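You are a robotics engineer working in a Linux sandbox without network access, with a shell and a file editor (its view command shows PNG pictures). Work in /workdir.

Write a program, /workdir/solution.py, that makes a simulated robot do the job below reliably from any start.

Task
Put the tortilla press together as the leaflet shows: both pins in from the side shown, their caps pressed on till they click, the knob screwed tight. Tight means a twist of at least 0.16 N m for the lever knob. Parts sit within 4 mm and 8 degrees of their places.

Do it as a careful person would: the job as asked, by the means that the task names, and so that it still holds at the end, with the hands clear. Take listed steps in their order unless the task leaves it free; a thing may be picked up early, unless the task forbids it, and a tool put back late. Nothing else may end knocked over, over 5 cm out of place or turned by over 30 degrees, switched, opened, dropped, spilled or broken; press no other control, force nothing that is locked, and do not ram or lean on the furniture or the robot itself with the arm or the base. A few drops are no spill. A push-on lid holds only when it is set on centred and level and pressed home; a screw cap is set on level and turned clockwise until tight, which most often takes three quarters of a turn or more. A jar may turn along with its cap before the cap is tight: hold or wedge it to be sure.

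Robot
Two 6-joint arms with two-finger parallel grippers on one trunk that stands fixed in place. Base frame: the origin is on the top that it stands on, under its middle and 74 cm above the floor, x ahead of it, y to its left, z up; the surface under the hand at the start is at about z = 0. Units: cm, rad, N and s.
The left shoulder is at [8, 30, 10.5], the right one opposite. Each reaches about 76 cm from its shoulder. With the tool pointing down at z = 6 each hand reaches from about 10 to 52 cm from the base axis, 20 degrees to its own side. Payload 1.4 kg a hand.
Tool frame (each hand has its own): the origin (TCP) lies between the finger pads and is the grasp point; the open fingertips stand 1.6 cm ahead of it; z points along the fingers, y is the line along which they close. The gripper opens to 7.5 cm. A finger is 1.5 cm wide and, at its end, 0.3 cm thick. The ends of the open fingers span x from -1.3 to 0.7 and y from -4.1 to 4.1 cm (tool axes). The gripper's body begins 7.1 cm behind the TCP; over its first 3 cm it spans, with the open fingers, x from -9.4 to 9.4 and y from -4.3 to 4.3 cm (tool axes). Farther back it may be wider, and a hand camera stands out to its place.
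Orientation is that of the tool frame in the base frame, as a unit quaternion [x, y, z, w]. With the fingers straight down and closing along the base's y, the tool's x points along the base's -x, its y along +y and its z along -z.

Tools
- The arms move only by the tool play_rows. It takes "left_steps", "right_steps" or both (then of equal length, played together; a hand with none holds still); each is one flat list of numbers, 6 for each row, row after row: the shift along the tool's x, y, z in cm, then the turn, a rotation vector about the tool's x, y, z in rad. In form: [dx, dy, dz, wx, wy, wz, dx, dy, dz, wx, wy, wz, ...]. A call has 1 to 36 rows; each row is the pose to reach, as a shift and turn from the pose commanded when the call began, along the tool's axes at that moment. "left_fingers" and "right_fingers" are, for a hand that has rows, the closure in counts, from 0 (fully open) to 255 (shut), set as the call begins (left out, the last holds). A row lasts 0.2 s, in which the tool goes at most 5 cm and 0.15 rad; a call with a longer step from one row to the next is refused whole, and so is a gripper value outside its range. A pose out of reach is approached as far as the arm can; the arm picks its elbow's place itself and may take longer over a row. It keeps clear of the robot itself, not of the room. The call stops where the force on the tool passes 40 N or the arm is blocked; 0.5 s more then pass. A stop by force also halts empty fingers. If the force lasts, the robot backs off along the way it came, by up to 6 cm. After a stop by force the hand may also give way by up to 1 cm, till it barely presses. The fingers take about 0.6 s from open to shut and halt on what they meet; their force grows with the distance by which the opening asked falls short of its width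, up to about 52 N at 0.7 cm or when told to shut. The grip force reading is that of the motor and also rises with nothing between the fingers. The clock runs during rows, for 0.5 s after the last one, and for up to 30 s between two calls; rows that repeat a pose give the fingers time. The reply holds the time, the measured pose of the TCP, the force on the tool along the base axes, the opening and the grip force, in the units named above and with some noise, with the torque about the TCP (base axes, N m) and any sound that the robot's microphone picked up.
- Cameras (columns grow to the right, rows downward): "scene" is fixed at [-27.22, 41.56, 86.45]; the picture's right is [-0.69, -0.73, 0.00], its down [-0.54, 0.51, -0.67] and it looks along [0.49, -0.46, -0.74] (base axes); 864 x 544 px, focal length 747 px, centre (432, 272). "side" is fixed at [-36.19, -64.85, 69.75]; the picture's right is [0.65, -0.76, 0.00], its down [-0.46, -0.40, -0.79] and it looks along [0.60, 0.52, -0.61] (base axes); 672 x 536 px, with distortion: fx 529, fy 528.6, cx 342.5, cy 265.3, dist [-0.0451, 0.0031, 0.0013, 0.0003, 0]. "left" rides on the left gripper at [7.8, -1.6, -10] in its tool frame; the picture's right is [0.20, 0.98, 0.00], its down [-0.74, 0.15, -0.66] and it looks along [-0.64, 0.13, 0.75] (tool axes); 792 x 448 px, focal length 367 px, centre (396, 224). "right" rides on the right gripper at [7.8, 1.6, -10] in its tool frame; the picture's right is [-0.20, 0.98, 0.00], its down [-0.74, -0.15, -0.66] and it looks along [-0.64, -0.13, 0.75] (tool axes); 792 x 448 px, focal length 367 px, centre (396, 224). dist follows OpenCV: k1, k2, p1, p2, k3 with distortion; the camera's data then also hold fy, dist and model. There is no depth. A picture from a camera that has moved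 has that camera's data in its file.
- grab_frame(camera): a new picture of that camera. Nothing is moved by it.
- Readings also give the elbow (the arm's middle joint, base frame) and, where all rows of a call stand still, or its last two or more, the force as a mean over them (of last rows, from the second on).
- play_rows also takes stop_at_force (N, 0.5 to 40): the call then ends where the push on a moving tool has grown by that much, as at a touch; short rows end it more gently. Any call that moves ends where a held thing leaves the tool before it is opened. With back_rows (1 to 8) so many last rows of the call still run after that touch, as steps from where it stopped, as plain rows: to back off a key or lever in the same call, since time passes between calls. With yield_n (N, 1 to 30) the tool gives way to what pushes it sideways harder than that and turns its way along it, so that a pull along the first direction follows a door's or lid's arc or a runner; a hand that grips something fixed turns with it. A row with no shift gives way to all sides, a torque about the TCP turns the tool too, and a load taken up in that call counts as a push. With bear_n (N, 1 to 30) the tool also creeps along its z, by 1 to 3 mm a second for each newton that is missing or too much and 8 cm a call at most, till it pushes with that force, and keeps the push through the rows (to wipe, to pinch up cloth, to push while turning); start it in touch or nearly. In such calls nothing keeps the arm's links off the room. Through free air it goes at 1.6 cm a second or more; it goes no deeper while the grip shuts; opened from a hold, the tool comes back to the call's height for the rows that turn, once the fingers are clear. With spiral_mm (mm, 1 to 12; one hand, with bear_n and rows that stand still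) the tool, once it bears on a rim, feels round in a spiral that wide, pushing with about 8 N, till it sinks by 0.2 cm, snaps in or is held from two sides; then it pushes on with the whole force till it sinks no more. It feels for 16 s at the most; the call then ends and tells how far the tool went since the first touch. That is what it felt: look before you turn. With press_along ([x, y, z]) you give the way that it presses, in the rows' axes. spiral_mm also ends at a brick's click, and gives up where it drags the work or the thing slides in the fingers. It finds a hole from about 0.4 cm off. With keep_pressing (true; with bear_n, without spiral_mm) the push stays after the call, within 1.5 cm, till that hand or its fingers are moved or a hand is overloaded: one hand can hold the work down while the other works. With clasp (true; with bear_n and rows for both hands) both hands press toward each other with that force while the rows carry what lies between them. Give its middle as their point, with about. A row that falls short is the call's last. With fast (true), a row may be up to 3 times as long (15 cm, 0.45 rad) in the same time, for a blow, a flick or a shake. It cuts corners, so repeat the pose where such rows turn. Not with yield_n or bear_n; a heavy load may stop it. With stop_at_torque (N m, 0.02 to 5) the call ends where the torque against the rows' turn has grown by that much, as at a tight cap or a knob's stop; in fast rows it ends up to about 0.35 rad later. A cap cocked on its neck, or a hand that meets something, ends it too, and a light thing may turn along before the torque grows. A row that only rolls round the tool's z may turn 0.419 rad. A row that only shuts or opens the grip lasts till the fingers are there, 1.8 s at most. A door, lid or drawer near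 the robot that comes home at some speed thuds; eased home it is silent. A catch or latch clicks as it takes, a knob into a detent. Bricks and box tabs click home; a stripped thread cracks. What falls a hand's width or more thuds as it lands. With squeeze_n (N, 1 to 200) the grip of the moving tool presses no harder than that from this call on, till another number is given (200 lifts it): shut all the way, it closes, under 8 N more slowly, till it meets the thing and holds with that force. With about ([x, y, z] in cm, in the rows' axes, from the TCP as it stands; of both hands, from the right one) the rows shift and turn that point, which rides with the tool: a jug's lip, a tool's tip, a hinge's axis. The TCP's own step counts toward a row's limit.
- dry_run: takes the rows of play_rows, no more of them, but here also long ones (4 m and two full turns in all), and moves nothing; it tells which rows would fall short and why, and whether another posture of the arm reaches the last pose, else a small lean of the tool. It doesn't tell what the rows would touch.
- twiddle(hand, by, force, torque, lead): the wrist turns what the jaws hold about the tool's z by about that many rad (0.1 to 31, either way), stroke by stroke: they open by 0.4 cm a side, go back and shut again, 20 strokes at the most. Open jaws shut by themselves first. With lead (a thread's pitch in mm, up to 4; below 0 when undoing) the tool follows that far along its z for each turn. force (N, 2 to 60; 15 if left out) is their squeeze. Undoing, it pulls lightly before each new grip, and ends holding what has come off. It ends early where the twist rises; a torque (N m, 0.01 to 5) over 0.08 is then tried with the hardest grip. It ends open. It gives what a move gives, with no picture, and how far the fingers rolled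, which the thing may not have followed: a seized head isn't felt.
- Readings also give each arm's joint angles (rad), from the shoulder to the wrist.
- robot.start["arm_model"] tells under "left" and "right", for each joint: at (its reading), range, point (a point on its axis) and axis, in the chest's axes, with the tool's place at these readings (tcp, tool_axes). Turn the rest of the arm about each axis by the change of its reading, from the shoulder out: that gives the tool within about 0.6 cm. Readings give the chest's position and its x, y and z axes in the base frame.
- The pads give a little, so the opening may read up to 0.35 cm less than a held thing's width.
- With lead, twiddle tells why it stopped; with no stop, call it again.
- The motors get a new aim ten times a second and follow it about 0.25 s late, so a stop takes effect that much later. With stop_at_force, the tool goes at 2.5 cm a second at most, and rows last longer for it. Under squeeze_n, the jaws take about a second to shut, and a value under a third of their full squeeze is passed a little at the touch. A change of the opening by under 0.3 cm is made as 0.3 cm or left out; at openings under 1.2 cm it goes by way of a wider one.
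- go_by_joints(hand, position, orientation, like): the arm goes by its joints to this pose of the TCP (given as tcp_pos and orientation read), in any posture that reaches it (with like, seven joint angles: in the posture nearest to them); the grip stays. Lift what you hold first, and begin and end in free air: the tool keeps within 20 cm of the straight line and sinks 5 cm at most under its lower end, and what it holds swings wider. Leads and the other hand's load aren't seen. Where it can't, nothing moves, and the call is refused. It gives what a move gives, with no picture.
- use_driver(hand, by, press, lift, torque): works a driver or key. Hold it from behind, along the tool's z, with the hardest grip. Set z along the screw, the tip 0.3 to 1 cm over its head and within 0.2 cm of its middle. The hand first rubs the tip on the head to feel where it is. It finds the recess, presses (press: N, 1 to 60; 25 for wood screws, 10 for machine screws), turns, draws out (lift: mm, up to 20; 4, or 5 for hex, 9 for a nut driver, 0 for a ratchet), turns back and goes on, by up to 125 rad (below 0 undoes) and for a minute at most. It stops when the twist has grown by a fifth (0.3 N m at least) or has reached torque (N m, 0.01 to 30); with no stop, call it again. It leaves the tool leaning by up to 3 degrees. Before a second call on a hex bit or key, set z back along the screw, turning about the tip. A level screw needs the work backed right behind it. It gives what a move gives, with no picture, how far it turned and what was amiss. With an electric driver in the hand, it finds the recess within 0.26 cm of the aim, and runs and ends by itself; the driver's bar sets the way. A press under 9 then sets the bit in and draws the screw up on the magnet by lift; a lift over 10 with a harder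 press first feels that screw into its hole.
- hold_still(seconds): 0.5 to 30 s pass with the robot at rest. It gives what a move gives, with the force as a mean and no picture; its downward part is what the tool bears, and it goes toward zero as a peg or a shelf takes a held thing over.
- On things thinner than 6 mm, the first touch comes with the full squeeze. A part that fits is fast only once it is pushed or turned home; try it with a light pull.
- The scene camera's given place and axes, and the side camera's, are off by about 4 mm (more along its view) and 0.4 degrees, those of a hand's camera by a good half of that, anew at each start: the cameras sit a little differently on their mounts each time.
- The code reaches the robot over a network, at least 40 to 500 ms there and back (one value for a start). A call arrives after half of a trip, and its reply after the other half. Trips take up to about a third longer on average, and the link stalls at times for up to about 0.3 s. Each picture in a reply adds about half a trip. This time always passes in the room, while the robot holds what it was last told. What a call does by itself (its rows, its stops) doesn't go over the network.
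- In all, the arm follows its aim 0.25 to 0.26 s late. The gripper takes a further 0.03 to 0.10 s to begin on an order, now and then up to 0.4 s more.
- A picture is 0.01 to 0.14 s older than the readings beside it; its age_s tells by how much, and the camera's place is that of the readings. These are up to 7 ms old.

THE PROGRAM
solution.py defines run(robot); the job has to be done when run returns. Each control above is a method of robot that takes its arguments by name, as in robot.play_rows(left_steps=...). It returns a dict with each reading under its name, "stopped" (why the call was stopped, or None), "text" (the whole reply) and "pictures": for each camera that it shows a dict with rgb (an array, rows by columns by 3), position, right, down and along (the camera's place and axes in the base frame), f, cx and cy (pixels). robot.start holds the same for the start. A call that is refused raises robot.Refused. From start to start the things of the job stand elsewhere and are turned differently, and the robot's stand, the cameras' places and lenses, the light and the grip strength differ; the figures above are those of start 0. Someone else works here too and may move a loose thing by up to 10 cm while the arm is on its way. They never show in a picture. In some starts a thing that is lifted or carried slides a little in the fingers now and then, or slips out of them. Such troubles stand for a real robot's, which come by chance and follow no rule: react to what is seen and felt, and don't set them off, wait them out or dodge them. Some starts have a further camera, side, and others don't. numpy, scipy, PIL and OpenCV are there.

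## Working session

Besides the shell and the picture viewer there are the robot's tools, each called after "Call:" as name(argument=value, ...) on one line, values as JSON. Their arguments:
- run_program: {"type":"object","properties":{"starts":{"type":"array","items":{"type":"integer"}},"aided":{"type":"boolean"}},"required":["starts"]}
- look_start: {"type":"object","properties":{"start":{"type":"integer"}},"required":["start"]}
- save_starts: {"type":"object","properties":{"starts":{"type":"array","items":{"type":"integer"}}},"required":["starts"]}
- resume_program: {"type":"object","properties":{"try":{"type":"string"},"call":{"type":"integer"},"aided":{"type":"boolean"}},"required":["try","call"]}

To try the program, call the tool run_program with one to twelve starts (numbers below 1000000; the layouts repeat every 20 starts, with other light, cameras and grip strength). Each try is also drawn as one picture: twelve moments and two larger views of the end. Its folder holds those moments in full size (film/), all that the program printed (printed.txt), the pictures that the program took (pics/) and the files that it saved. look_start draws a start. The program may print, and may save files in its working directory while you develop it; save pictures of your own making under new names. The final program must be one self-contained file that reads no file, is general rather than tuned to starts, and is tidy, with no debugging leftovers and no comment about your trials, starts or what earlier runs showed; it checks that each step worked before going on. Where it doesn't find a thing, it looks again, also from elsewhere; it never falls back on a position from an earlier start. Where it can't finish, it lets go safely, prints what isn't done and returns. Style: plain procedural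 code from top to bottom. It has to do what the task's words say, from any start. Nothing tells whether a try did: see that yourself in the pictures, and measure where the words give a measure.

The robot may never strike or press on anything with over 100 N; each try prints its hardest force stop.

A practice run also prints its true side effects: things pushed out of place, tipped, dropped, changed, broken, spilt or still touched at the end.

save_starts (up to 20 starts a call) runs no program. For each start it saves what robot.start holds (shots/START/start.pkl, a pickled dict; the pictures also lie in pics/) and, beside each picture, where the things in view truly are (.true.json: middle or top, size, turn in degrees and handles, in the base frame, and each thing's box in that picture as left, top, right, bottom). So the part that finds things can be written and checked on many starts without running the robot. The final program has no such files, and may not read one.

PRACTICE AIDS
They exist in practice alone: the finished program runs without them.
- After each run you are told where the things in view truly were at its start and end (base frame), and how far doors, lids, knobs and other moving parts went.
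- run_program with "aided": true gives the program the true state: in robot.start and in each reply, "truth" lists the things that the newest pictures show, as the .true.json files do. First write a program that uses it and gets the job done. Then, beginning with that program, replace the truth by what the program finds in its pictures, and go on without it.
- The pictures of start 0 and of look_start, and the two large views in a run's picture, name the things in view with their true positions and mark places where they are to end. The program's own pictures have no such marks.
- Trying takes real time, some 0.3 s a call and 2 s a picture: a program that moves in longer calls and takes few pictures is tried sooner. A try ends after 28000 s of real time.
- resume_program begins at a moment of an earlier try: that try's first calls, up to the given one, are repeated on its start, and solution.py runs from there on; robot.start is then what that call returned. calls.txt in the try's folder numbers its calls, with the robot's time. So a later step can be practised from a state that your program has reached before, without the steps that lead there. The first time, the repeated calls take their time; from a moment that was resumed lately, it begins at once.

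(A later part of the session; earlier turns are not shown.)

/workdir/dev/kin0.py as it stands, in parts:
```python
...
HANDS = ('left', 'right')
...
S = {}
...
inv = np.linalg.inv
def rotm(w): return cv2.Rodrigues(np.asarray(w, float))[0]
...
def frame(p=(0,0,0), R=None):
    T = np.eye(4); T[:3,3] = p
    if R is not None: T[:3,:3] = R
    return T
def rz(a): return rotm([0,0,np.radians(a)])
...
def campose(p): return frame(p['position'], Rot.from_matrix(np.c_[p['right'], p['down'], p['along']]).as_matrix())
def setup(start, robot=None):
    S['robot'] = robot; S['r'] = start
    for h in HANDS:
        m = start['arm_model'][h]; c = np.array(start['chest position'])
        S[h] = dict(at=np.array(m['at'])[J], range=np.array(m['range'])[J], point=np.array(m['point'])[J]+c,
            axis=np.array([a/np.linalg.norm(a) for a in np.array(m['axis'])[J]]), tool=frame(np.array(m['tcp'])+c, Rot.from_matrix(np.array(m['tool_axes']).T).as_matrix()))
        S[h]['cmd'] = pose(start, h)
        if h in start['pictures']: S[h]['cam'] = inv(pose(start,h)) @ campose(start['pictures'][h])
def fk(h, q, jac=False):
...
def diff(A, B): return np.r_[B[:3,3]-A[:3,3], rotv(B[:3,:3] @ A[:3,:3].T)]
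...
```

View /workdir/tmp/s.png

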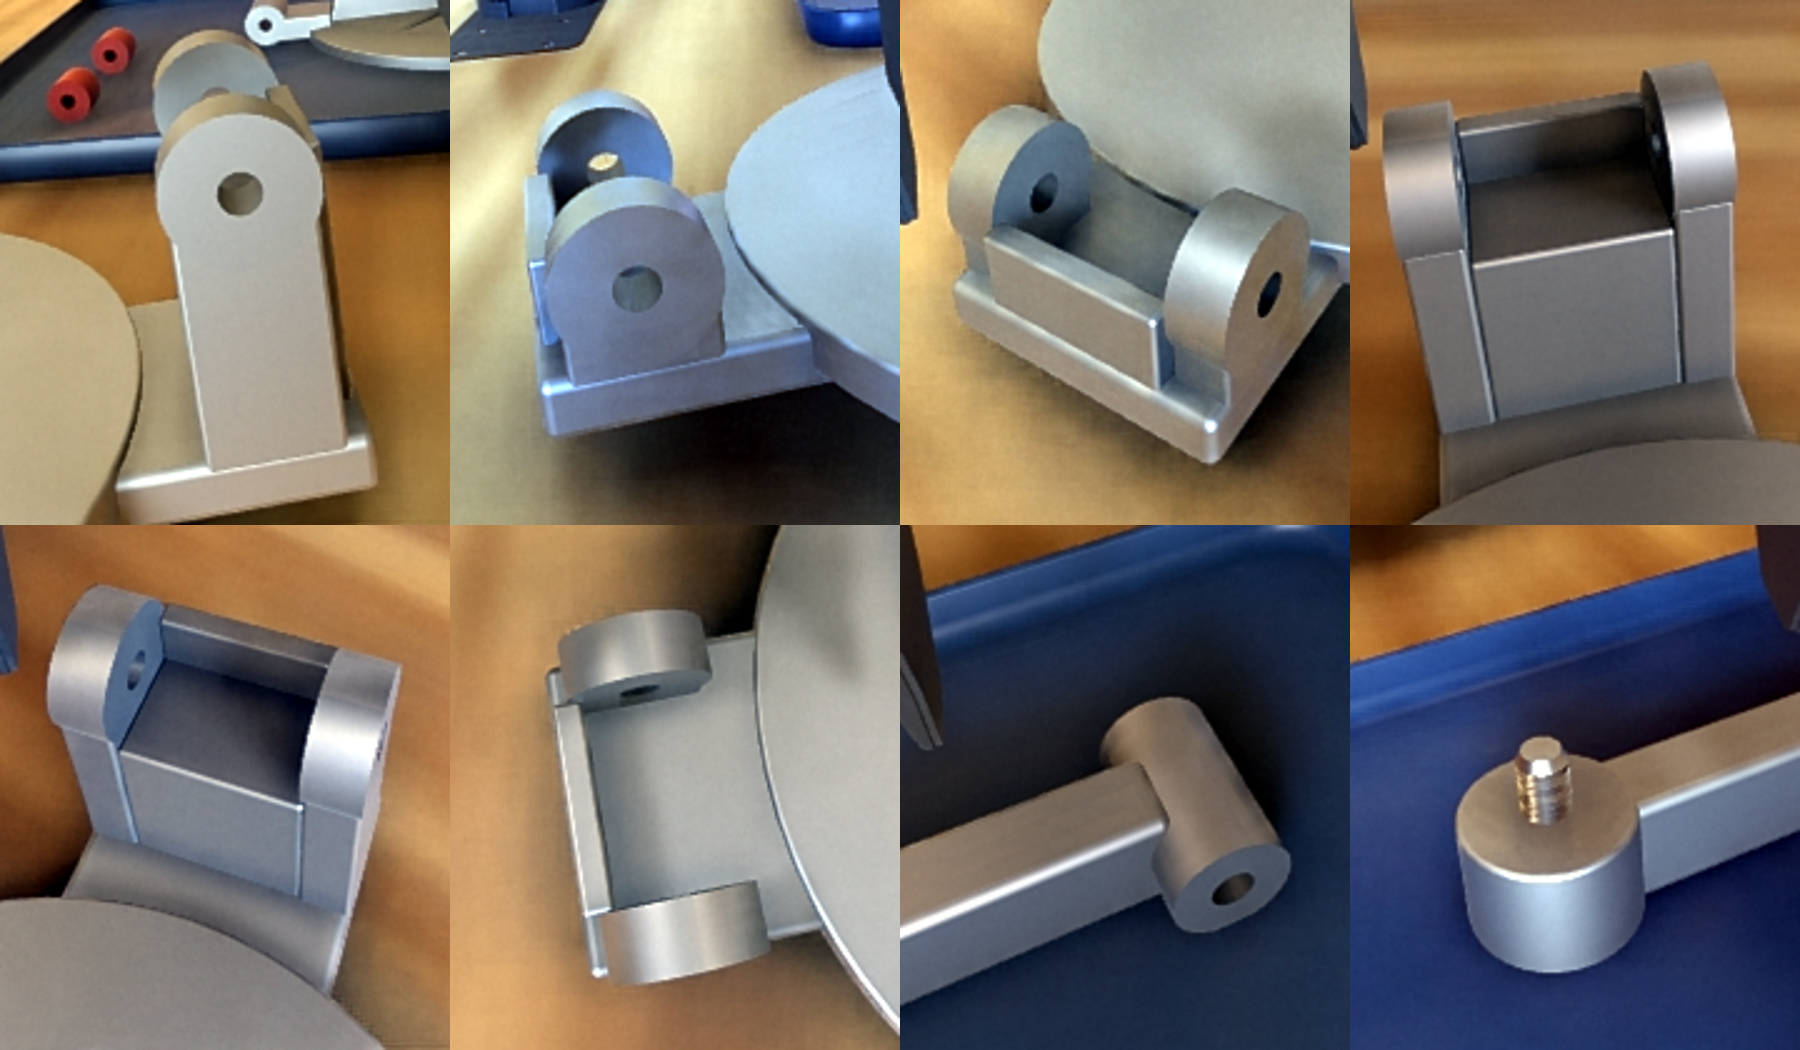

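```bash
cd /workdir && cat > dev/vis0.py <<'EOF'
from kin0 import *
from scipy.spatial import ConvexHull
def unit(v): v = np.asarray(v, float); return v/np.maximum(np.linalg.norm(v, axis=-1, keepdims=True), 1e-12)
def apply(T, p): return np.asarray(p, float) @ T[:3,:3].T + T[:3,3]
STEP = .2
def hull(corners, w=1.):
    """rows: point, tangent, normal 1, normal 2, weight"""
    V = np.array(corners, float); H = ConvexHull(V); rows = []
    E = {}
    for f, (tri, nb) in enumerate(zip(H.simplices, H.neighbors)):
        for k in range(3):
            n1, n2 = H.equations[f,:3], H.equations[nb[k],:3]
            if n1@n2 < .95: E[tuple(sorted(np.delete(tri, k)))] = (n1, n2)
    for (i, j), (n1, n2) in sorted(E.items()):
        L = np.linalg.norm(V[j]-V[i]); n = int(L/STEP+.537)
        rows += [np.r_[V[i]+(V[j]-V[i])*(k+.5)/n, (V[j]-V[i])/L, n1, n2, w] for k in range(n)]
    return dict(planes=np.unique(H.equations.round(6), axis=0), edges=np.array(rows).reshape(-1,13), side=None)
def box(x, y, z, w=1.): return hull([(a,b,c) for a in x for b in y for c in z], w)
def basis(a):
    u = unit(np.cross(a, [.3,.5,.81])); return u, np.cross(a, u)
def circle(c, a, r, w=1.):
    u, v = basis(a); t = np.linspace(0, 2*np.pi, max(20, int(2*np.pi*r/STEP)), endpoint=False)[:,None]
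    d = u*np.cos(t)+v*np.sin(t)
    return np.c_[c+r*d, np.cross(a, d), d, np.tile(a, (len(d),1)), np.full(len(d), w)]
def rod(p, q, r, r2=None, w=1., rims=(1,1)):
    p = np.array(p, float); q = np.array(q, float); r2 = r if r2 is None else r2; a = unit(q-p); u, v = basis(a)
    n = 48 if r > 3 else 16; t = np.linspace(0, 2*np.pi, n, endpoint=False)[:,None]; d = u*np.cos(t)+v*np.sin(t)
    N = unit(d + a*(r-r2)/np.linalg.norm(q-p))
    planes = np.r_[np.c_[N, -((p+r*np.cos(np.pi/n)*d)*N).sum(1)], [np.r_[-a, a@p], np.r_[a, -a@q]]]
    e = np.r_[circle(p, -a, r, w*rims[0]), circle(q, a, r2, w*rims[1])]
    return dict(planes=planes, edges=e[e[:,12]>0], side=(p, q, r, r2, w))
def bore(c, a, r, w=2.): return dict(planes=None, edges=circle(np.array(c,float), np.array(a,float), r, w), side=None)
def model(*solids):
    full = [s['planes'] for s in solids if s['planes'] is not None]
    planes = np.concatenate(full); first = np.cumsum([0]+[len(f) for f in full[:-1]]); edges = []
    for s in solids:
        e = s['edges']
        if s['planes'] is not None and len(full) > 1 and len(e):
            k = [f is s['planes'] for f in full].index(True)
            filled = [np.delete(np.maximum.reduceat((e[:,:3]+.05*(a*e[:,6:9]+b*e[:,9:12]))@planes[:,:3].T+planes[:,3], first, 1), k, 1).min(1) < 0 for a, b in ((1,-1),(-1,1),(1,1))]
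            e = e[np.sum(filled, 0) % 2 == 0]
        edges.append(e[:, [0,1,2,3,4,5,12]])
    return dict(planes=planes, first=first, edges=np.concatenate(edges), sides=[s['side'] for s in solids if s['side']])
def hidden(m, eye, P):
    N = m['planes'].astype(np.float32); d0 = N[:,:3]@eye.astype(np.float32)+N[:,3]+.02; dd = (P-eye).astype(np.float32)@N[:,:3].T
    t = -d0/np.where(np.abs(dd) < 1e-7, 1e-7, dd)
    enter = np.maximum.reduceat(np.where(dd <= -1e-7, t, 0), m['first'], 1); leave = np.minimum.reduceat(np.where(dd > -1e-7, t, 1), m['first'], 1)
    return (np.maximum(enter,0) < np.minimum(leave,1)).any(1)
def alledges(m, eye):
    E = [m['edges']]
    for p, q, r, r2, w in m['sides']:
        L = np.linalg.norm(q-p); a = (q-p)/L; o = eye-p; h = o@a; o = o-h*a; D = np.linalg.norm(o); c = np.clip((r+(r2-r)*h/L)/D, -1, 1)
        n = max(1, int(L/STEP+.537)); s = (np.arange(n)[:,None]+.5)/n
        for sg in (1, -1):
            d = c*o/D+sg*np.sqrt(1-c*c)*np.cross(a, o/D); A = p+r*d; B = q+r2*d
            E.append(np.c_[A+(B-A)*s, np.tile(np.r_[unit(B-A), w*(abs(c)<1)], (n,1))])
    return np.concatenate(E)
def project(pic, X): return X[...,:2]/np.maximum(X[...,2:],.1)*pic['f']+[pic['cx']-.5, pic['cy']-.5]
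def inview(pic, m, T, others=()):
    eye = inv(T)[:3,3]; E = alledges(m, eye); X = apply(T, E[:,:3]); uv = project(pic, X); H, W = pic['rgb'].shape[:2]
    ok = (E[:,6] > 0) & (X[:,2] > 1) & (uv > 3).all(1) & (uv < [W-4, H-4]).all(1)
    ok[ok] = ~hidden(m, eye, E[ok,:3])
    for o, To in others:
        I = inv(To); ok[ok] = ~hidden(o, I[:3,3], apply(I, X[ok]))
    if 'mask' in pic: ok[ok] = pic['mask'][uv[ok,1].astype(int), uv[ok,0].astype(int)] == 0
    return E, ok
def image_edges(pic, E, T):
    X = apply(T, E[:,:3]); uv = project(pic, X); t = project(pic, X+.01*E[:,3:6]@T[:3,:3].T)-uv; L = np.linalg.norm(t, axis=1)+1e-9
    return X, uv, np.c_[-t[:,1], t[:,0]]/L[:,None], E[:,6]*np.minimum(1, L*100*X[:,2]/pic['f'])
def prepare(pic):
    g = np.log(cv2.GaussianBlur(pic['rgb'].astype(np.float32), (0,0), .8)+20)
    L = g.mean(2); c = np.dstack([L, 1.2*(g[...,0]-g[...,2]), 1.2*(g[...,0]-g[...,1])])
    pic['gx'] = cv2.Scharr(c, -1, 1, 0)/32; pic['gy'] = cv2.Scharr(c, -1, 0, 1)/32
    pic['g0'] = .012+2*float(np.median(np.sqrt((pic['gx'][::3,::3]**2).sum(2))))
    return pic
def strength(gx, gy, nx, ny, g0):
    a = np.sqrt(((gx*nx+gy*ny)**2).sum(-1)); b = np.sqrt(((gy*nx-gx*ny)**2).sum(-1))
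    return np.maximum(a-b, 0)/(a+g0), a
def maps(pic):
    if 'maps' not in pic:
        M = []
        for k in range(8):
            s = strength(pic['gx'], pic['gy'], np.float32(np.cos(k*np.pi/8)), np.float32(np.sin(k*np.pi/8)), pic['g0'])[0]
            s = cv2.GaussianBlur(cv2.dilate(s, np.ones((3,3))), (0,0), 1.5)[::2,::2]; s -= .5*cv2.blur(s, (15,15))
            if 'mask' in pic: s[pic['mask'][::2,::2] > 0] = .1
            M.append(s)
        pic['maps'] = np.pad(np.array(M), ((0,0),(100,100),(100,100)), constant_values=.1)
    return pic['maps']
def profile(pic, uv, n, R):
    d = np.arange(-R, R+.1, .5); x = (uv[:,:1]+n[:,:1]*d).astype(np.float32); y = (uv[:,1:]+n[:,1:]*d).astype(np.float32)
    tx = n[:,1:].astype(np.float32); ty = -n[:,:1].astype(np.float32)
    gx, gy = [sum(cv2.remap(pic[k], x+j*tx, y+j*ty, cv2.INTER_CUBIC) for j in (-1.5,0,1.5))/3 for k in ('gx','gy')]
    s, a = strength(gx, gy, n[:,0,None,None], n[:,1,None,None], pic['g0'])
    l, c, r = a[:,:-2], a[:,1:-1], a[:,2:]
    return d[1:-1]+.25*(l-r)/np.minimum(l-2*c+r, -1e-9)*((c > l) & (c >= r)), s[:,1:-1]*((c > l) & (c >= r))
def rowsJ(pic, X, n, c):
    g = np.c_[n, -(n*X[:,:2]).sum(1)/X[:,2]]*pic['f']/X[:,2:]
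    return np.c_[g, np.cross(X-c, g)]
def moved(T, d): return frame(T[:3,3]+d[:3], rotm(d[3:])@T[:3,:3])
def match(D, Sg, now, sig):
    q = Sg*np.exp(-.5*((D-now[:,None])/sig)**2); k = q.argmax(1); i = np.arange(len(k))
    return D[i,k]-now, q[i,k]
def refine(pic, m, T, T0, info, others=(), sigs=(4,2.5,1.5)):
    for sig in sigs:
        E, ok = inview(pic, m, T, others); E = E[ok]
        if len(E) < 10: return T, 0, info
        X, uv, n, w = image_edges(pic, E, T); D, Sg = profile(pic, uv, n, int(2.5*sig+1))
        for _ in range(5):
            X = apply(T, E[:,:3]); e, q = match(D, Sg, ((project(pic, X)-uv)*n).sum(1), sig); A = rowsJ(pic, X, n, T[:3,3]); W = w*q/sig**2
            Hs = A.T@(A*W[:,None])+info; T = moved(T, np.linalg.solve(Hs, A.T@(W*e)+info@diff(T, T0)))
    return T, (w*q).sum()/w.sum(), Hs
def spread(T, axes, pivot, shift, turn):
    """covariance of the pose T for shifts along / turns about the axes through pivot"""
    A = np.zeros((6,6)); A[:3,:3] = axes*shift; A[3:,3:] = axes*np.radians(turn); A[:3,3:] = np.cross(A[3:,3:].T, T[:3,3]-pivot).T
    return A@A.T
def locate(pic, m, T0, cov, others=(), tries=40, keep=6):
    rng = np.random.default_rng(0); info = inv(cov); M = maps(pic); E, ok = inview(pic, m, T0, others); E = E[ok]
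    if len(E) < 10: return T0, 0, info
    E = E[rng.permutation(len(E))[:150]]; X, uv, n, w = image_edges(pic, E, T0); c = np.average(X, 0, w)[None]
    G = rowsJ(pic, np.r_[c,c], np.eye(2), T0[:3,3]); C2 = G@cov@G.T; K = cov@G.T@inv(C2); R = int(min(99, 2+1.5*np.sqrt(C2.diagonal().max())))
    yy, xx = np.mgrid[-R:R+1, -R:R+1]*2; I2 = inv(C2); pen = .003*(I2[0,0]*xx*xx+2*I2[0,1]*xx*yy+I2[1,1]*yy*yy); cands = []
    for k, d in enumerate(rng.multivariate_normal(np.zeros(6), cov, tries)):
        d = (d-K@G@d)*(k > 0); X, uv, n, w = image_edges(pic, E, moved(T0, d)); b = np.round(np.arctan2(n[:,1], n[:,0])*8/np.pi).astype(int) % 8
        ij = np.clip(np.round(uv/2).astype(int)+100-R, 0, [M.shape[2]-2*R-1, M.shape[1]-2*R-1]); acc = np.zeros(pen.shape, np.float32)
        for bb, (i, j), ww in zip(b, ij, (w/w.sum()).astype(np.float32)): acc += ww*M[bb, j:j+2*R+1, i:i+2*R+1]
        acc = acc-pen; j = np.unravel_index(acc.argmax(), acc.shape); goal = np.average(uv, 0, w)+[xx[j], yy[j]]
        for _ in range(3): d = d+K@(goal-np.average(project(pic, apply(moved(T0, d), E[:,:3])), 0, w))
        cands.append((acc[j], moved(T0, d)))
    cands.sort(key=lambda c: -c[0]); res = [refine(pic, m, T, T0, info, others) for _, T in cands[:keep]]
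    return max(res, key=lambda r: r[1]-.002*diff(T0, r[0])@info@diff(T0, r[0]))
def draw(pic, items, z=2, crop=None, others=()):
    im = cv2.resize(pic['rgb'], None, fx=z, fy=z, interpolation=cv2.INTER_CUBIC)
    for k, (m, T) in enumerate(items):
        E, ok = inview(pic, m, T, list(others)+items[:k]+items[k+1:]); uv = (project(pic, apply(T, E[ok,:3]))+.5)*z-.5
        for u, v in uv: cv2.circle(im, (int(u*16), int(v*16)), 10, [(0,255,0),(255,0,255),(0,255,255),(255,255,0)][k%4], -1, cv2.LINE_AA, 4)
    if crop: im = im[int(crop[1]*z):int(crop[3]*z), int(crop[0]*z):int(crop[2]*z)]
    return im
def tile(ims, cols, out='/workdir/tmp/s.png'):
    h = max(i.shape[0] for i in ims); w = max(i.shape[1] for i in ims); W = np.zeros((h*((len(ims)+cols-1)//cols), w*cols, 3), np.uint8)
    for k, i in enumerate(ims): W[k//cols*h:k//cols*h+i.shape[0], k%cols*w:k%cols*w+i.shape[1]] = i
    cv2.imwrite(out, W[...,::-1])
def load(run):
    start, log = pickle.load(open(f'/workdir/runs/{run}/log.pkl','rb')); setup(start); out = []
    for e in log:
        if e[0] == 'pic' and e[1] in HANDS:
            p = e[2]['pictures'][e[1]]; p['h'] = e[1]; p['r'] = e[3]; p['T'] = campose(p); p['truth'] = e[2].get('truth'); p['tcp'] = inv(S[e[1]]['cam'])[:3,3]; out.append(p)
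            mk = np.zeros((448,792), np.uint8)
            cv2.fillPoly(mk, [np.array([(95,448),(100,415),(170,315),(240,250),(280,185),(305,185),(322,368),(385,372),(395,405),(520,400),(500,290),(482,140),(505,140),(540,190),(710,325),(660,448)])], 1)
            p['mask'] = mk if e[1] == 'right' else mk[:,::-1]
    return start, out
def bundle(pics, build, P, free, iters=6, sigs=None):
    for it in range(iters):
        sig = (sigs or [4,3,2.5,2,1.5,1.5,1.2,1.2,1.2,1.2])[it]
        m = build(P); ms = [build({**P, k: P[k]+1e-4}) for k in free]; Hh = np.eye(len(free))*3; g = np.zeros(len(free)); sc = []
        for p in pics:
            p['fit'], s, _ = refine(p, m, p['fit'], p['T0'], p['info'], sigs=(sig,)); p['score'] = s; sc.append(s); T = p['fit']
            E, ok = inview(p, m, T); X, uv, n, w = image_edges(p, E[ok], T); D, Sg = profile(p, uv, n, int(2.5*sig+1)); e, q = match(D, Sg, np.zeros(len(uv)), sig); W = w*q/sig**2
            A = rowsJ(p, X, n, T[:3,3]); B = []
            for mm in ms:
                E2 = alledges(mm, inv(T)[:3,3])
                B.append(((project(p, apply(T, E2[ok,:3]))-uv)*n).sum(1)/1e-4 if len(E2) == len(E) else np.zeros(len(uv)))
            B = np.clip(np.array(B).T, -200, 200); Haa = A.T@(A*W[:,None])+p['info']; Hab = A.T@(B*W[:,None]); ga = A.T@(W*e)+p['info']@diff(T, p['T0'])
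            Hh += B.T@(B*W[:,None])-Hab.T@np.linalg.solve(Haa, Hab); g += B.T@(W*e)-Hab.T@np.linalg.solve(Haa, ga)
        d = np.linalg.solve(Hh, g)
        for k, x in zip(free, d): P[k] += x
    print('score', np.round(sc, 2)); sd = np.sqrt(inv(Hh).diagonal())
    print(', '.join(f'{k}={P[k]:.3f}' for k in P)); print('sd', dict(zip(free, sd.round(3).tolist())))
EOF
cat > dev/m_base.py <<'EOF'
from vis0 import *
def build(P):
    g = type('P', (), P); out = [rod((0,0,g.d0),(0,0,g.d1),g.R), box((-g.xo,g.xo),(-g.fl,-6),(g.f0,g.f1)), box((-g.xo,g.xo),(6,g.ft),(g.f0,g.f1)),
        box((-g.xi,g.xi),(g.yt-g.pw,g.yt+g.pw),(g.f1,g.bt)), box((-g.xi,g.xi),(-g.yl-g.w1,-g.yl-g.w0),(g.f1,g.wl)), box((-g.xi,g.xi),(g.yt+g.v0,g.yt+g.v1),(g.f1,g.wt))]
    for y, z in ((-g.yl,g.zl),(g.yt,g.zt)):
        for s in (1,-1):
            out += [rod((s*g.xi,y,z),(s*g.xo,y,z),g.rl), box((s*g.xi,s*g.xo),(y-g.pw,y+g.pw),(g.f1,z)), bore((s*g.xo,y,z),(1,0,0),g.rh), bore((s*g.xi,y,z),(1,0,0),g.rh)]
    return model(*out)
P = dict(R=8.25,d0=.8,d1=1.8,xo=2.65,xi=1.65,fl=11.9,ft=11.9,f0=.8,f1=1.6,yl=10.3,zl=2.6,yt=10.3,zt=6.55,rl=1.25,pw=1.1,rh=.34,bt=5.6,w0=1.,w1=1.4,wl=2.7,v0=1.,v1=1.4,wt=6.7)
if __name__ == '__main__':
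    pics = []
    for run in ('003_start3','003_start5'):
        start, ps = load(run); b = [t for t in start['truth'] if t['name']=='press base'][0]; B = frame([*b['centre'][:2],0], rz(b['yaw'])); m = build(P)
        for p in ps:
            p['T0'] = inv(p['T'])@B; E, ok = inview(p, m, p['T0']); uv = project(p, apply(p['T0'], E[ok,:3]))
            if ((abs(uv[:,0]-396) < 100) & (uv[:,1] < 200)).sum() < 150: continue
            prepare(p); cov = spread(p['T0'], np.eye(3), p['tcp'], .4, 2.5); p['info'] = inv(cov); t0 = time.time()
            p['fit'], s, _ = locate(p, m, p['T0'], cov); p['B'] = B; pics.append(p); del p['maps']; print(round(s,2), round(time.time()-t0,1), end='; ')
    bundle(pics, build, P, [k for k in P if k != 'R'], 8)
    m = build(P)
    for p in pics:
        p['fit'], s, _ = locate(p, m, p['T0'], inv(p['info'])); del p['maps']
    bundle(pics, build, P, [k for k in P if k != 'R'], 8)
    m = build(P)
    for p in pics:
        C = p['B']@inv(p['fit']); print(p['h'], round(p['score'],2), 'tcp err', (apply(C, p['tcp'])-apply(p['T'], p['tcp'])).round(2), 'rot', np.degrees(diff(p['T'], C)[3:]).round(1), np.round(p['r'][p['h']+'_joint angles'],2))
    tile([draw(p, [(m, p['fit'])], 2, (276,0,516,230)) for p in [pics[i] for i in (2,3,5,7,8,10,13,14)]], 4)
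EOF
cd dev && time python3 m_base.py
```

```text
0.59 0.5; 0.6 0.5; 0.63 0.4; 0.59 0.3; 0.62 0.3; 0.53 0.4; 0.43 0.5; 0.59 0.4; 0.65 0.5; 0.56 0.5; 0.6 0.4; 0.48 0.5; 0.55 0.4; 0.57 0.4; 0.46 0.5; 0.54 0.4; 0.57 0.3; 0.73 0.3; 0.54 0.4; 0.48 0.3; 0.4 0.3; 0.64 0.3; 0.6 0.4; 0.54 0.5; 0.64 0.3; 0.59 0.4; 0.57 0.3; 0.65 0.3; score [0.67 0.67 0.66 0.65 0.7  0.71 0.28 0.32 0.72 0.27 0.14 0.54 0.32 0.61 0.51 0.69 0.65 0.69 0.75 0.71 0.19 0.72 0.66 0.35 0.73 0.68 0.36 0.7 ]
R=8.250, d0=1.766, d1=2.429, xo=2.642, xi=1.641, fl=11.753, ft=12.005, f0=1.389, f1=2.227, yl=10.216, zl=3.499, yt=10.453, zt=6.682, rl=1.244, pw=1.117, rh=0.328, bt=5.767, w0=1.042, w1=1.481, wl=3.636, v0=0.941, v1=1.405, wt=6.836
sd {'d0': 0.071, 'd1': 0.071, 'xo': 0.003, 'xi': 0.003, 'fl': 0.006, 'ft': 0.011, 'f0': 0.071, 'f1': 0.071, 'yl': 0.005, 'zl': 0.071, 'yt': 0.005, 'zt': 0.071, 'rl': 0.003, 'pw': 0.003, 'rh': 0.002, 'bt': 0.071, 'w0': 0.006, 'w1': 0.006, 'wl': 0.072, 'v0': 0.007, 'v1': 0.005, 'wt': 0.071}
score [0.68 0.67 0.66 0.66 0.7  0.71 0.65 0.7  0.71 0.69 0.69 0.54 0.6  0.61 0.5  0.69 0.65 0.72 0.39 0.71 0.42 0.72 0.64 0.69 0.73 0.69 0.68 0.7 ]
R=8.250, d0=1.574, d1=2.336, xo=2.644, xi=1.643, fl=11.786, ft=12.007, f0=1.301, f1=2.126, yl=10.211, zl=3.403, yt=10.456, zt=6.591, rl=1.245, pw=1.115, rh=0.329, bt=5.636, w0=1.033, w1=1.478, wl=3.554, v0=0.928, v1=1.405, wt=6.740
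sd {'d0': 0.071, 'd1': 0.071, 'xo': 0.002, 'xi': 0.002, 'fl': 0.005, 'ft': 0.011, 'f0': 0.071, 'f1': 0.071, 'yl': 0.004, 'zl': 0.071, 'yt': 0.005, 'zt': 0.071, 'rl': 0.002, 'pw': 0.003, 'rh': 0.002, 'bt': 0.071, 'w0': 0.005, 'w1': 0.004, 'wl': 0.071, 'v0': 0.008, 'v1': 0.006, 'wt': 0.071}
right 0.68 tcp err [-0.13 -0.36 -0.19] rot [-0.8  0.8  0.2] [ 0.92  0.12  0.    1.59  1.34  1.44 -0.86]
right 0.67 tcp err [-0.23 -0.32 -0.38] rot [-0.8  0.2  0.2] [1.08 0.09 0.   1.6  1.29 1.62 0.32]
right 0.66 tcp err [-0.12 -0.31 -0.33] rot [-0.3  1.1  0.8] [0.83 0.77 0.   0.82 1.46 1.58 0.08]
right 0.66 tcp err [ 0.01 -0.42 -0.45] rot [-0.8  1.8  0.4] [0.89 0.37 0.   1.48 0.95 1.83 0.62]
right 0.7 tcp err [-0.14 -0.37 -0.39] rot [-0.7  0.9  0.6] [ 0.86  0.59  0.    1.14  1.25  1.37 -0.91]
right 0.71 tcp err [-0.09 -0.32 -0.32] rot [-0.3  0.6  0.6] [ 0.62  0.36  0.    1.55  0.97  0.92 -1.17]
right 0.65 tcp err [-0.02 -0.52 -0.42] rot [-1.1  0.1  0.3] [ 1.08 -0.26  0.    2.35  0.56  1.18 -0.62]
right 0.7 tcp err [ 0.04 -0.52 -0.38] rot [-1.2  0.3  0.2] [ 1.29  0.1   0.    1.94  0.95  1.48 -0.51]
right 0.71 tcp err [ 0.09 -0.32 -0.47] rot [-0.9  0.4 -0.3] [ 1.42  0.62  0.    1.34  1.5   1.69 -0.36]
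right 0.69 tcp err [-0.11 -0.47 -0.43] rot [-1.3  0.2  0.7] [ 1.28 -0.08  0.    2.13  0.75  1.66  0.24]
right 0.69 tcp err [-0.05 -0.39 -0.3 ] rot [-1.1  0.2  0.6] [ 1.12  0.06  0.    1.96  1.11  1.14 -1.55]
left 0.54 tcp err [-0.07 -0.56  0.03] rot [-0.5 -0.5 -3.1] [ 1.02  0.08  0.    1.61  1.28  1.51 -0.33]
left 0.6 tcp err [-0.23 -0.43 -0.19] rot [-0.2 -0.9 -3.2] [ 1.31  0.12  0.    1.92  0.76  1.55 -0.04]
left 0.61 tcp err [ 0.16 -0.41 -0.03] rot [-0.5 -1.3 -3.1] [ 0.77  0.36  0.    1.48  1.    1.39 -0.55]
left 0.5 tcp err [ 0.15 -0.75  0.03] rot [-2.  -1.6 -2.8] [ 0.7   0.48  0.    1.29  1.34  1.14 -1.51]
right 0.69 tcp err [0.61 0.61 0.83] rot [-0.  -4.6  4.4] [ 0.71  0.15  0.    1.54  1.38  1.42 -1.12]
right 0.65 tcp err [0.1  0.48 0.75] rot [ 0.  -3.8  4.3] [0.85 0.08 0.   1.61 1.28 1.58 0.06]
right 0.72 tcp err [-0.35  0.73  0.85] rot [-2.1 -2.9  3.3] [0.73 0.39 0.   1.42 0.92 1.76 0.42]
right 0.39 tcp err [0.84 0.16 0.22] rot [ 1.2 -3.8  1.3] [ 0.72  0.66  0.    1.02  1.34  1.34 -1.1 ]
right 0.71 tcp err [0.69 0.35 0.2 ] rot [-0.2 -6.2  3.6] [ 0.48  0.52  0.    1.31  1.2   0.88 -1.4 ]
right 0.42 tcp err [0.65 0.65 0.39] rot [-0.1 -5.   4.9] [ 0.79 -0.23  0.    2.3   0.74  1.05 -0.95]
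right 0.72 tcp err [0.34 0.96 0.64] rot [ 1.3 -4.6  4.3] [ 1.07  0.04  0.    2.    0.98  1.45 -0.75]
right 0.64 tcp err [0.08 1.52 0.31] rot [ 1.8 -2.2  5. ] [ 1.27  0.48  0.    1.56  1.39  1.75 -0.53]
right 0.69 tcp err [-0.05  0.64  0.78] rot [ 0.1 -4.7  3.9] [ 1.01 -0.15  0.    2.19  0.75  1.56 -0.03]
right 0.73 tcp err [0.69 1.2  0.38] rot [ 1.9 -5.2  4.9] [ 0.88  0.06  0.    1.96  1.24  1.15 -1.84]
left 0.69 tcp err [-0.14 -0.86 -0.29] rot [-2.3  0.8  1. ] [ 0.96  0.32  0.    1.32  1.34  1.51 -0.35]
left 0.68 tcp err [-0.25 -0.73 -0.33] rot [-1.9  1.2  0.5] [ 1.21  0.31  0.    1.67  0.81  1.54 -0.1 ]
left 0.7 tcp err [ 0.11 -0.69 -0.14] rot [-2.4  0.3  0.6] [ 0.75  0.65  0.    1.05  1.14  1.4  -0.52]
real	0m45.527s
user	1m8.691s
sys	0m0.622s
```

View /workdir/tmp/s.png

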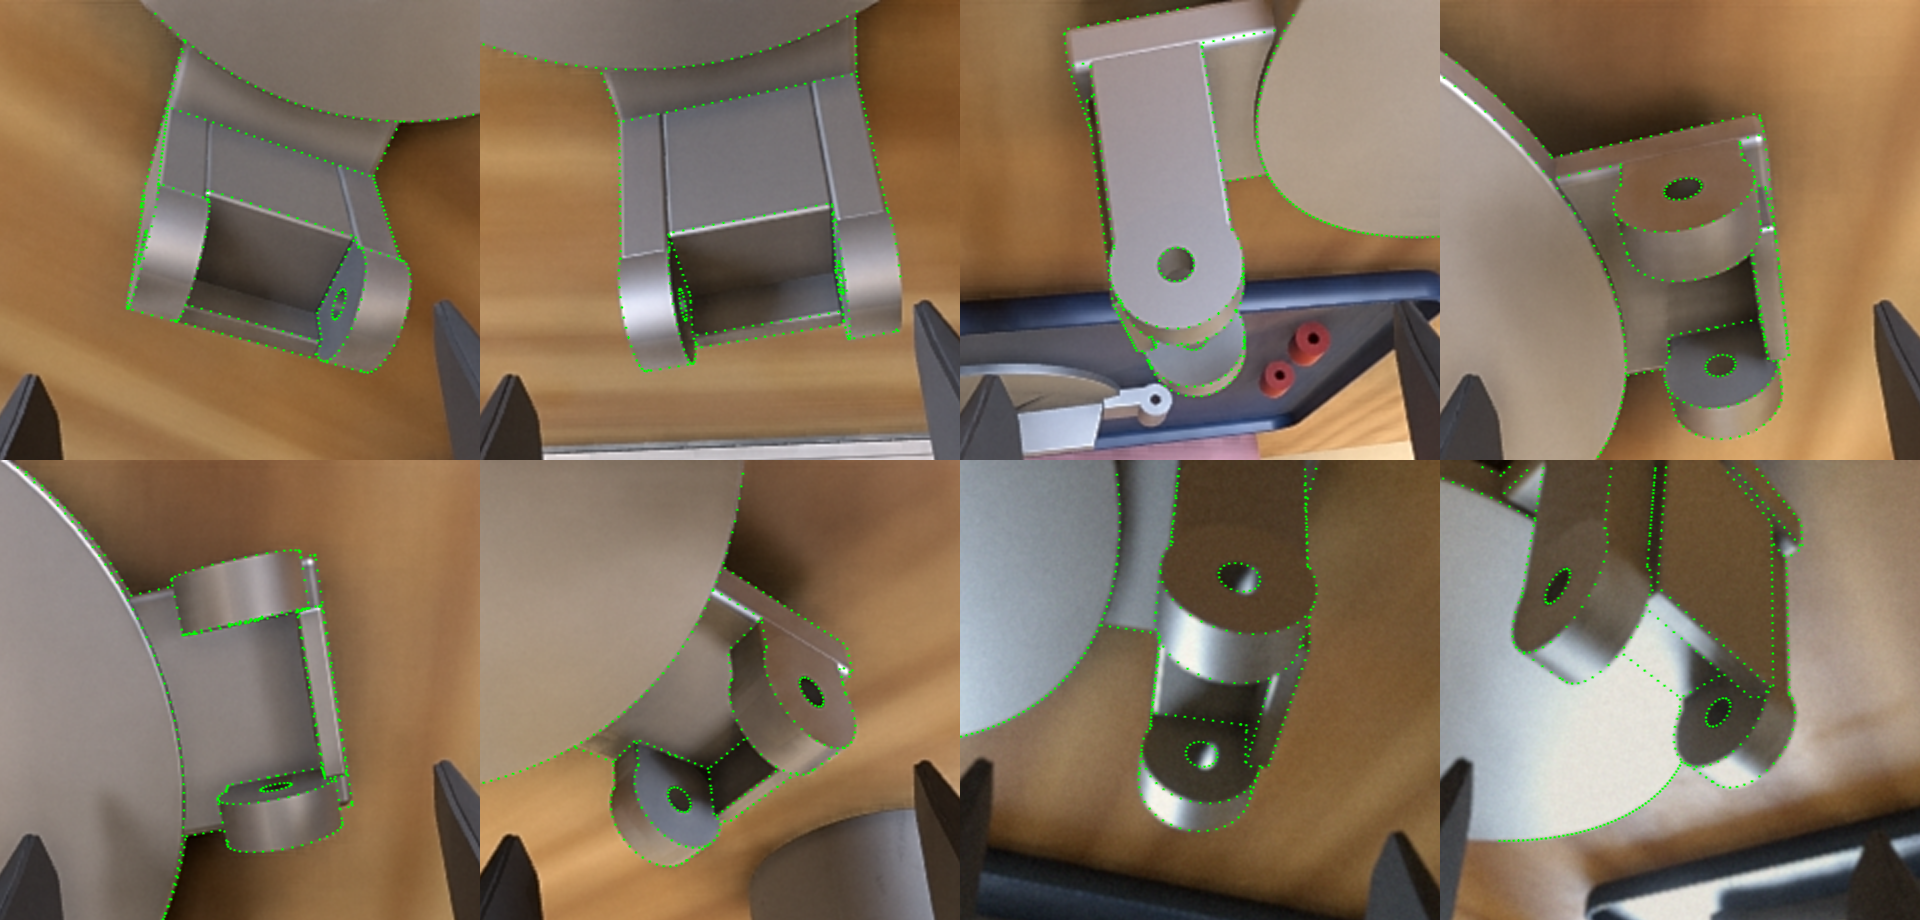

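```bash
cd /workdir && cat > dev/m_parts.py <<'EOF'
from vis0 import *
import sys
def plate(P):
    g = type('P', (), P)
    return model(rod((0,0,0),(0,0,g.d1),g.R), hull([(s*g.rw,y,z) for s in (1,-1) for y,z in ((-g.a0,g.d1),(g.b0,g.d1),(-g.a1,g.h),(g.b1,g.h))]),
       box((-g.kw,g.kw),(-g.yk,-g.n0),(g.z0,g.z1)), rod((-g.kw,-g.yk,g.zk),(g.kw,-g.yk,g.zk),g.rk), *[bore((s*g.kw,-g.yk,g.zk),(1,0,0),g.rh) for s in (1,-1)])
PP = dict(R=8.25,d1=.6,rw=.6,a0=7,b0=7,a1=6.3,b1=6.3,h=3.3,kw=1.55,yk=10.2,n0=7.2,z0=.6,z1=1.3,zk=1.05,rk=1.,rh=.33)
def lever(P):
    g = type('P', (), P)
    return model(box((-g.bw,g.bw),(-g.L,0),(-g.b0,g.b1)), rod((-g.kw,0,0),(g.kw,0,0),g.rk), rod((0,-g.L,-g.c0),(0,-g.L,g.c1),g.rb), rod((0,-g.L,g.c1),(0,-g.L,g.s1),g.rs), *[bore((s*g.kw,0,0),(1,0,0),g.rh) for s in (1,-1)])
PL = dict(bw=.7,L=22.3,b0=.9,b1=.9,kw=1.55,rk=.9,c0=.9,c1=.9,rb=1.3,s1=2.,rs=.35,rh=.33)
def pin(P):
    g = type('P', (), P)
    return model(rod((0,0,0),(0,0,g.h),g.R), rod((0,0,g.h),(0,0,g.l1),g.r,rims=(1,0)), rod((0,0,g.l1),(0,0,g.L),g.r,g.r2,rims=(0,1)))
PN = dict(h=1.5,R=.85,r=.3,l1=7.9,L=8.1,r2=.2)
def cap(P):
    g = type('P', (), P)
    return model(rod((0,0,0),(0,0,g.h),g.R), rod((0,0,g.h),(0,0,g.L),g.R,g.r2,rims=(0,1)), bore((0,0,0),(0,0,1),g.r))
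PC = dict(h=1.75,R=.85,r=.3,L=1.9,r2=.7)
def knob(P):
    g = type('P', (), P); z = [0,g.z1,g.z2,g.z3,g.z4,3.8]; r = [g.r0,g.r1,g.r2,1.8,g.r4,g.r5]
    return model(*[rod((0,0,z[i]),(0,0,z[i+1]),r[i],r[i+1],rims=(1 if i==0 else 0,.3)) for i in range(5)])
PK = dict(z1=1.2,z2=1.8,z3=2.6,z4=3.4,r0=1.1,r1=1.1,r2=1.6,r4=1.5,r5=.9)
SPEC = {'upper press plate': (plate, PP, lambda t: frame([*t['centre'][:2],.4], rz(t['yaw']))@frame((0,1.47,0)), ['R'], 100),
 'press lever': (lever, PL, lambda t: frame([*t['centre'][:2],1.3], rz(t['yaw']))@frame((0,11.35,0)), ['kw'], 60),
 'hinge pin': (pin, PN, lambda t: frame(t['centre'], rz(t['yaw']+102)@rx(-90))@frame((0,0,-4.05)), ['L'], 40),
 'pin cap': (cap, PC, lambda t: frame(t['centre'], rz(t['yaw']-172)@rx(-90))@frame((0,0,-.95)), ['R'], 20)}
ims = []
for name in SPEC:
    build, P, place, fixed, need = SPEC[name]; pics = []
    for run in ('003_start3','003_start5','002_start0'):
        start, ps = load(run); B = place([t for t in start['truth'] if t['name']==name][0]); m = build(P)
        for p in ps:
            p['T0'] = inv(p['T'])@B; E, ok = inview(p, m, p['T0']); X = apply(p['T0'], E[ok,:3]); uv = project(p, X)
            if ((abs(uv[:,0]-396) < 130) & (uv[:,1] < 200) & (X[:,2] < (30 if need>50 else 19))).sum() < need: continue
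            prepare(p); cov = spread(p['T0'], np.eye(3), p['tcp'], .5, 3); p['info'] = inv(cov)
            p['fit'], s, _ = locate(p, m, p['T0'], cov, tries=80); p['B'] = B; pics.append(p); del p['maps']
    print(name); bundle(pics, build, P, [k for k in P if k not in fixed], 8); m = build(P)
    for p in pics: p['fit'], s, _ = locate(p, m, p['T0'], inv(p['info']), tries=80); del p['maps']
    bundle(pics, build, P, [k for k in P if k not in fixed], 8); m = build(P)
    sel = {'upper press plate': (2,3,4,7,9), 'press lever': (0,1,2,3,4), 'hinge pin': (0,1,2), 'pin cap': (0,1)}[name]
    ims += [draw(pics[i], [(m, pics[i]['fit'])], 1.6, (276,0,516,210)) for i in sel]
tile(ims, 5)
EOF
cd dev && time python3 m_parts.py
```

```text
Traceback (most recent call last):
  File "/workdir/dev/m_parts.py", line 32, in <module>
    start, ps = load(run); B = place([t for t in start['truth'] if t['name']==name][0]); m = build(P)
                ~~~~^^^^^
  File "/workdir/dev/vis0.py", line 143, in load
    start, log = pickle.load(open(f'/workdir/runs/{run}/log.pkl','rb')); setup(start); out = []
    ^^^^^^^^^^
ValueError: too many values to unpack (expected 2)

real	0m4.216s
user	0m4.160s
sys	0m0.224s
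```

View /workdir/tmp/s.png

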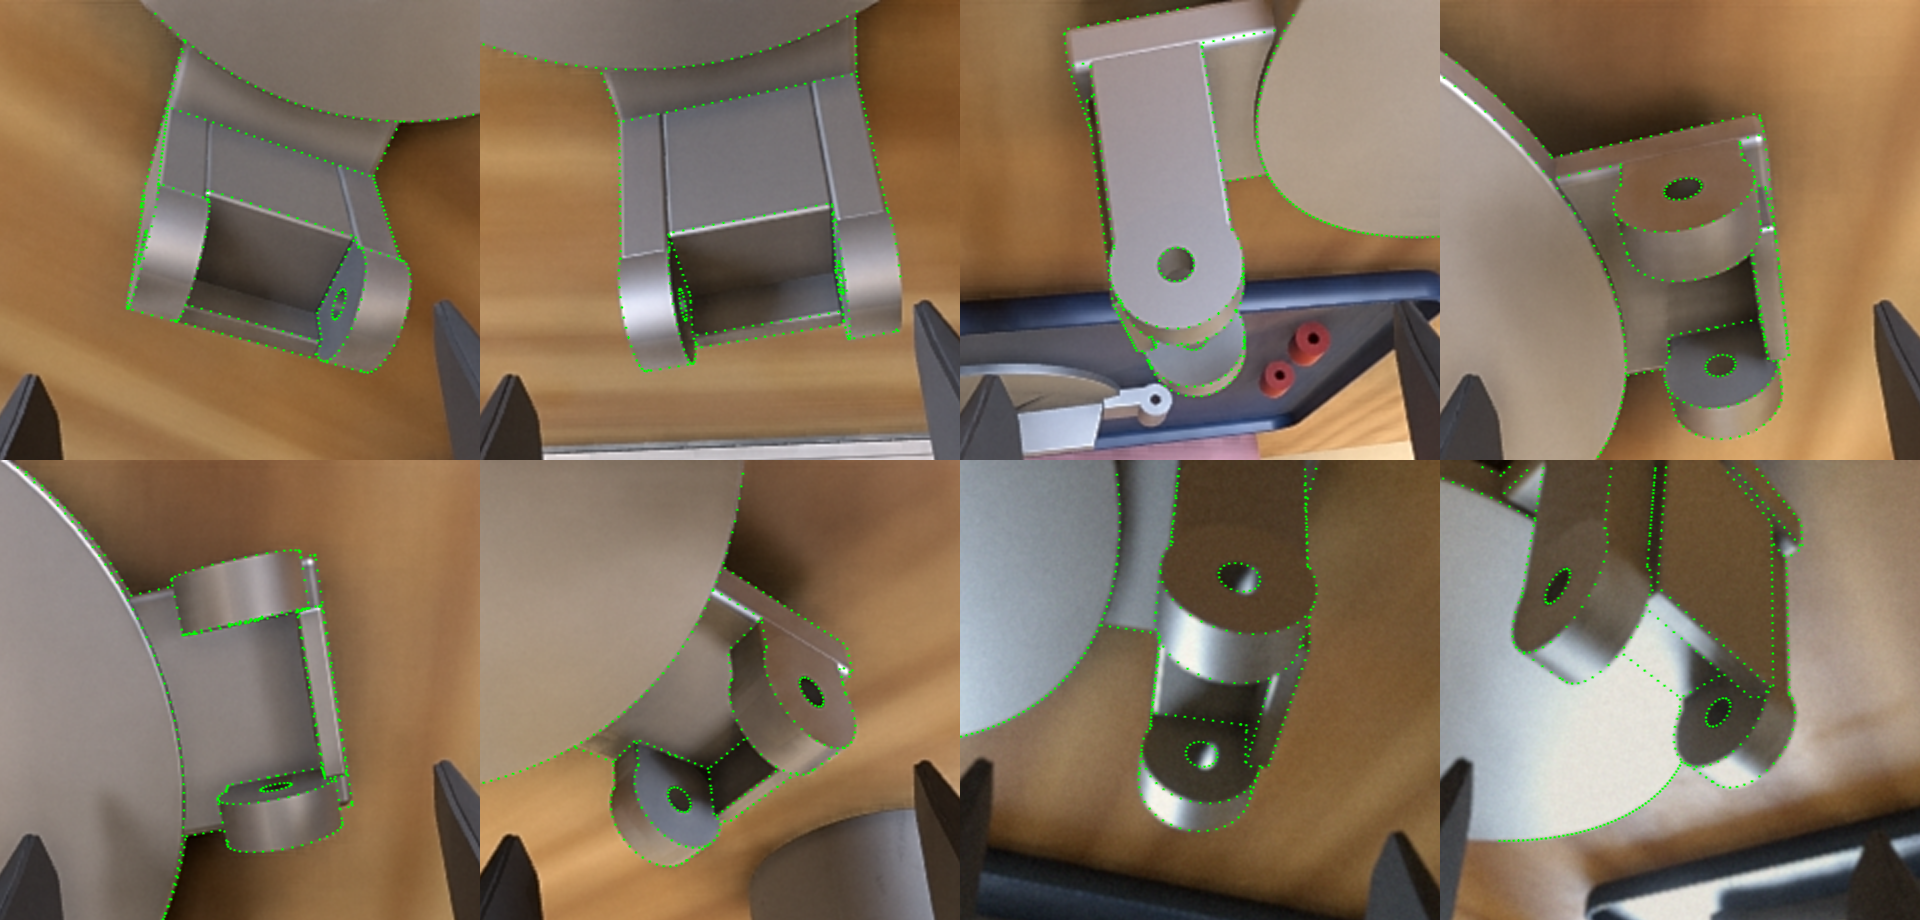

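```bash
cd /workdir/dev && sed -i "s/,'002_start0')/)/; s/for i in sel\]/for i in sel if i < len(pics)]/" m_parts.py && export OMP_NUM_THREADS=1 && time python3 m_parts.py | grep -v ^sd
```

```text
upper press plate
score [0.67 0.67 0.61 0.59 0.6  0.67 0.67 0.69 0.71 0.7 ]
R=8.250, d1=0.442, rw=0.579, a0=7.095, b0=7.081, a1=6.173, b1=6.228, h=3.166, kw=1.570, yk=10.180, n0=6.997, z0=0.601, z1=1.097, zk=0.935, rk=0.990, rh=0.311
score [0.66 0.66 0.61 0.61 0.62 0.67 0.65 0.69 0.71 0.7 ]
R=8.250, d1=0.445, rw=0.564, a0=7.095, b0=7.082, a1=6.168, b1=6.244, h=3.155, kw=1.575, yk=10.171, n0=6.987, z0=0.583, z1=1.074, zk=0.916, rk=0.991, rh=0.309
press lever
score [0.77 0.84 0.82 0.77 0.75 0.81 0.82 0.77 0.84]
bw=0.695, L=22.112, b0=0.798, b1=0.768, kw=1.550, rk=0.951, c0=0.919, c1=0.841, rb=1.381, s1=1.989, rs=0.322, rh=0.330
score [0.77 0.84 0.82 0.78 0.76 0.81 0.82 0.77 0.84]
bw=0.695, L=22.109, b0=0.793, b1=0.764, kw=1.550, rk=0.951, c0=0.908, c1=0.831, rb=1.378, s1=1.985, rs=0.289, rh=0.330
hinge pin
score [0.54 0.63 0.54 0.72]
h=1.417, R=0.848, r=0.278, l1=7.984, L=8.100, r2=0.010
score [0.54 0.63 0.63 0.72]
h=1.425, R=0.850, r=0.280, l1=8.037, L=8.100, r2=0.000
pin cap
score [0.75 0.76 0.58 0.63]
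h=1.819, R=0.850, r=0.279, L=1.825, r2=0.833
score [0.75 0.76 0.55 0.64]
h=1.834, R=0.850, r=0.279, L=1.845, r2=0.814
real	0m31.929s
user	0m31.602s
sys	0m0.311s
```

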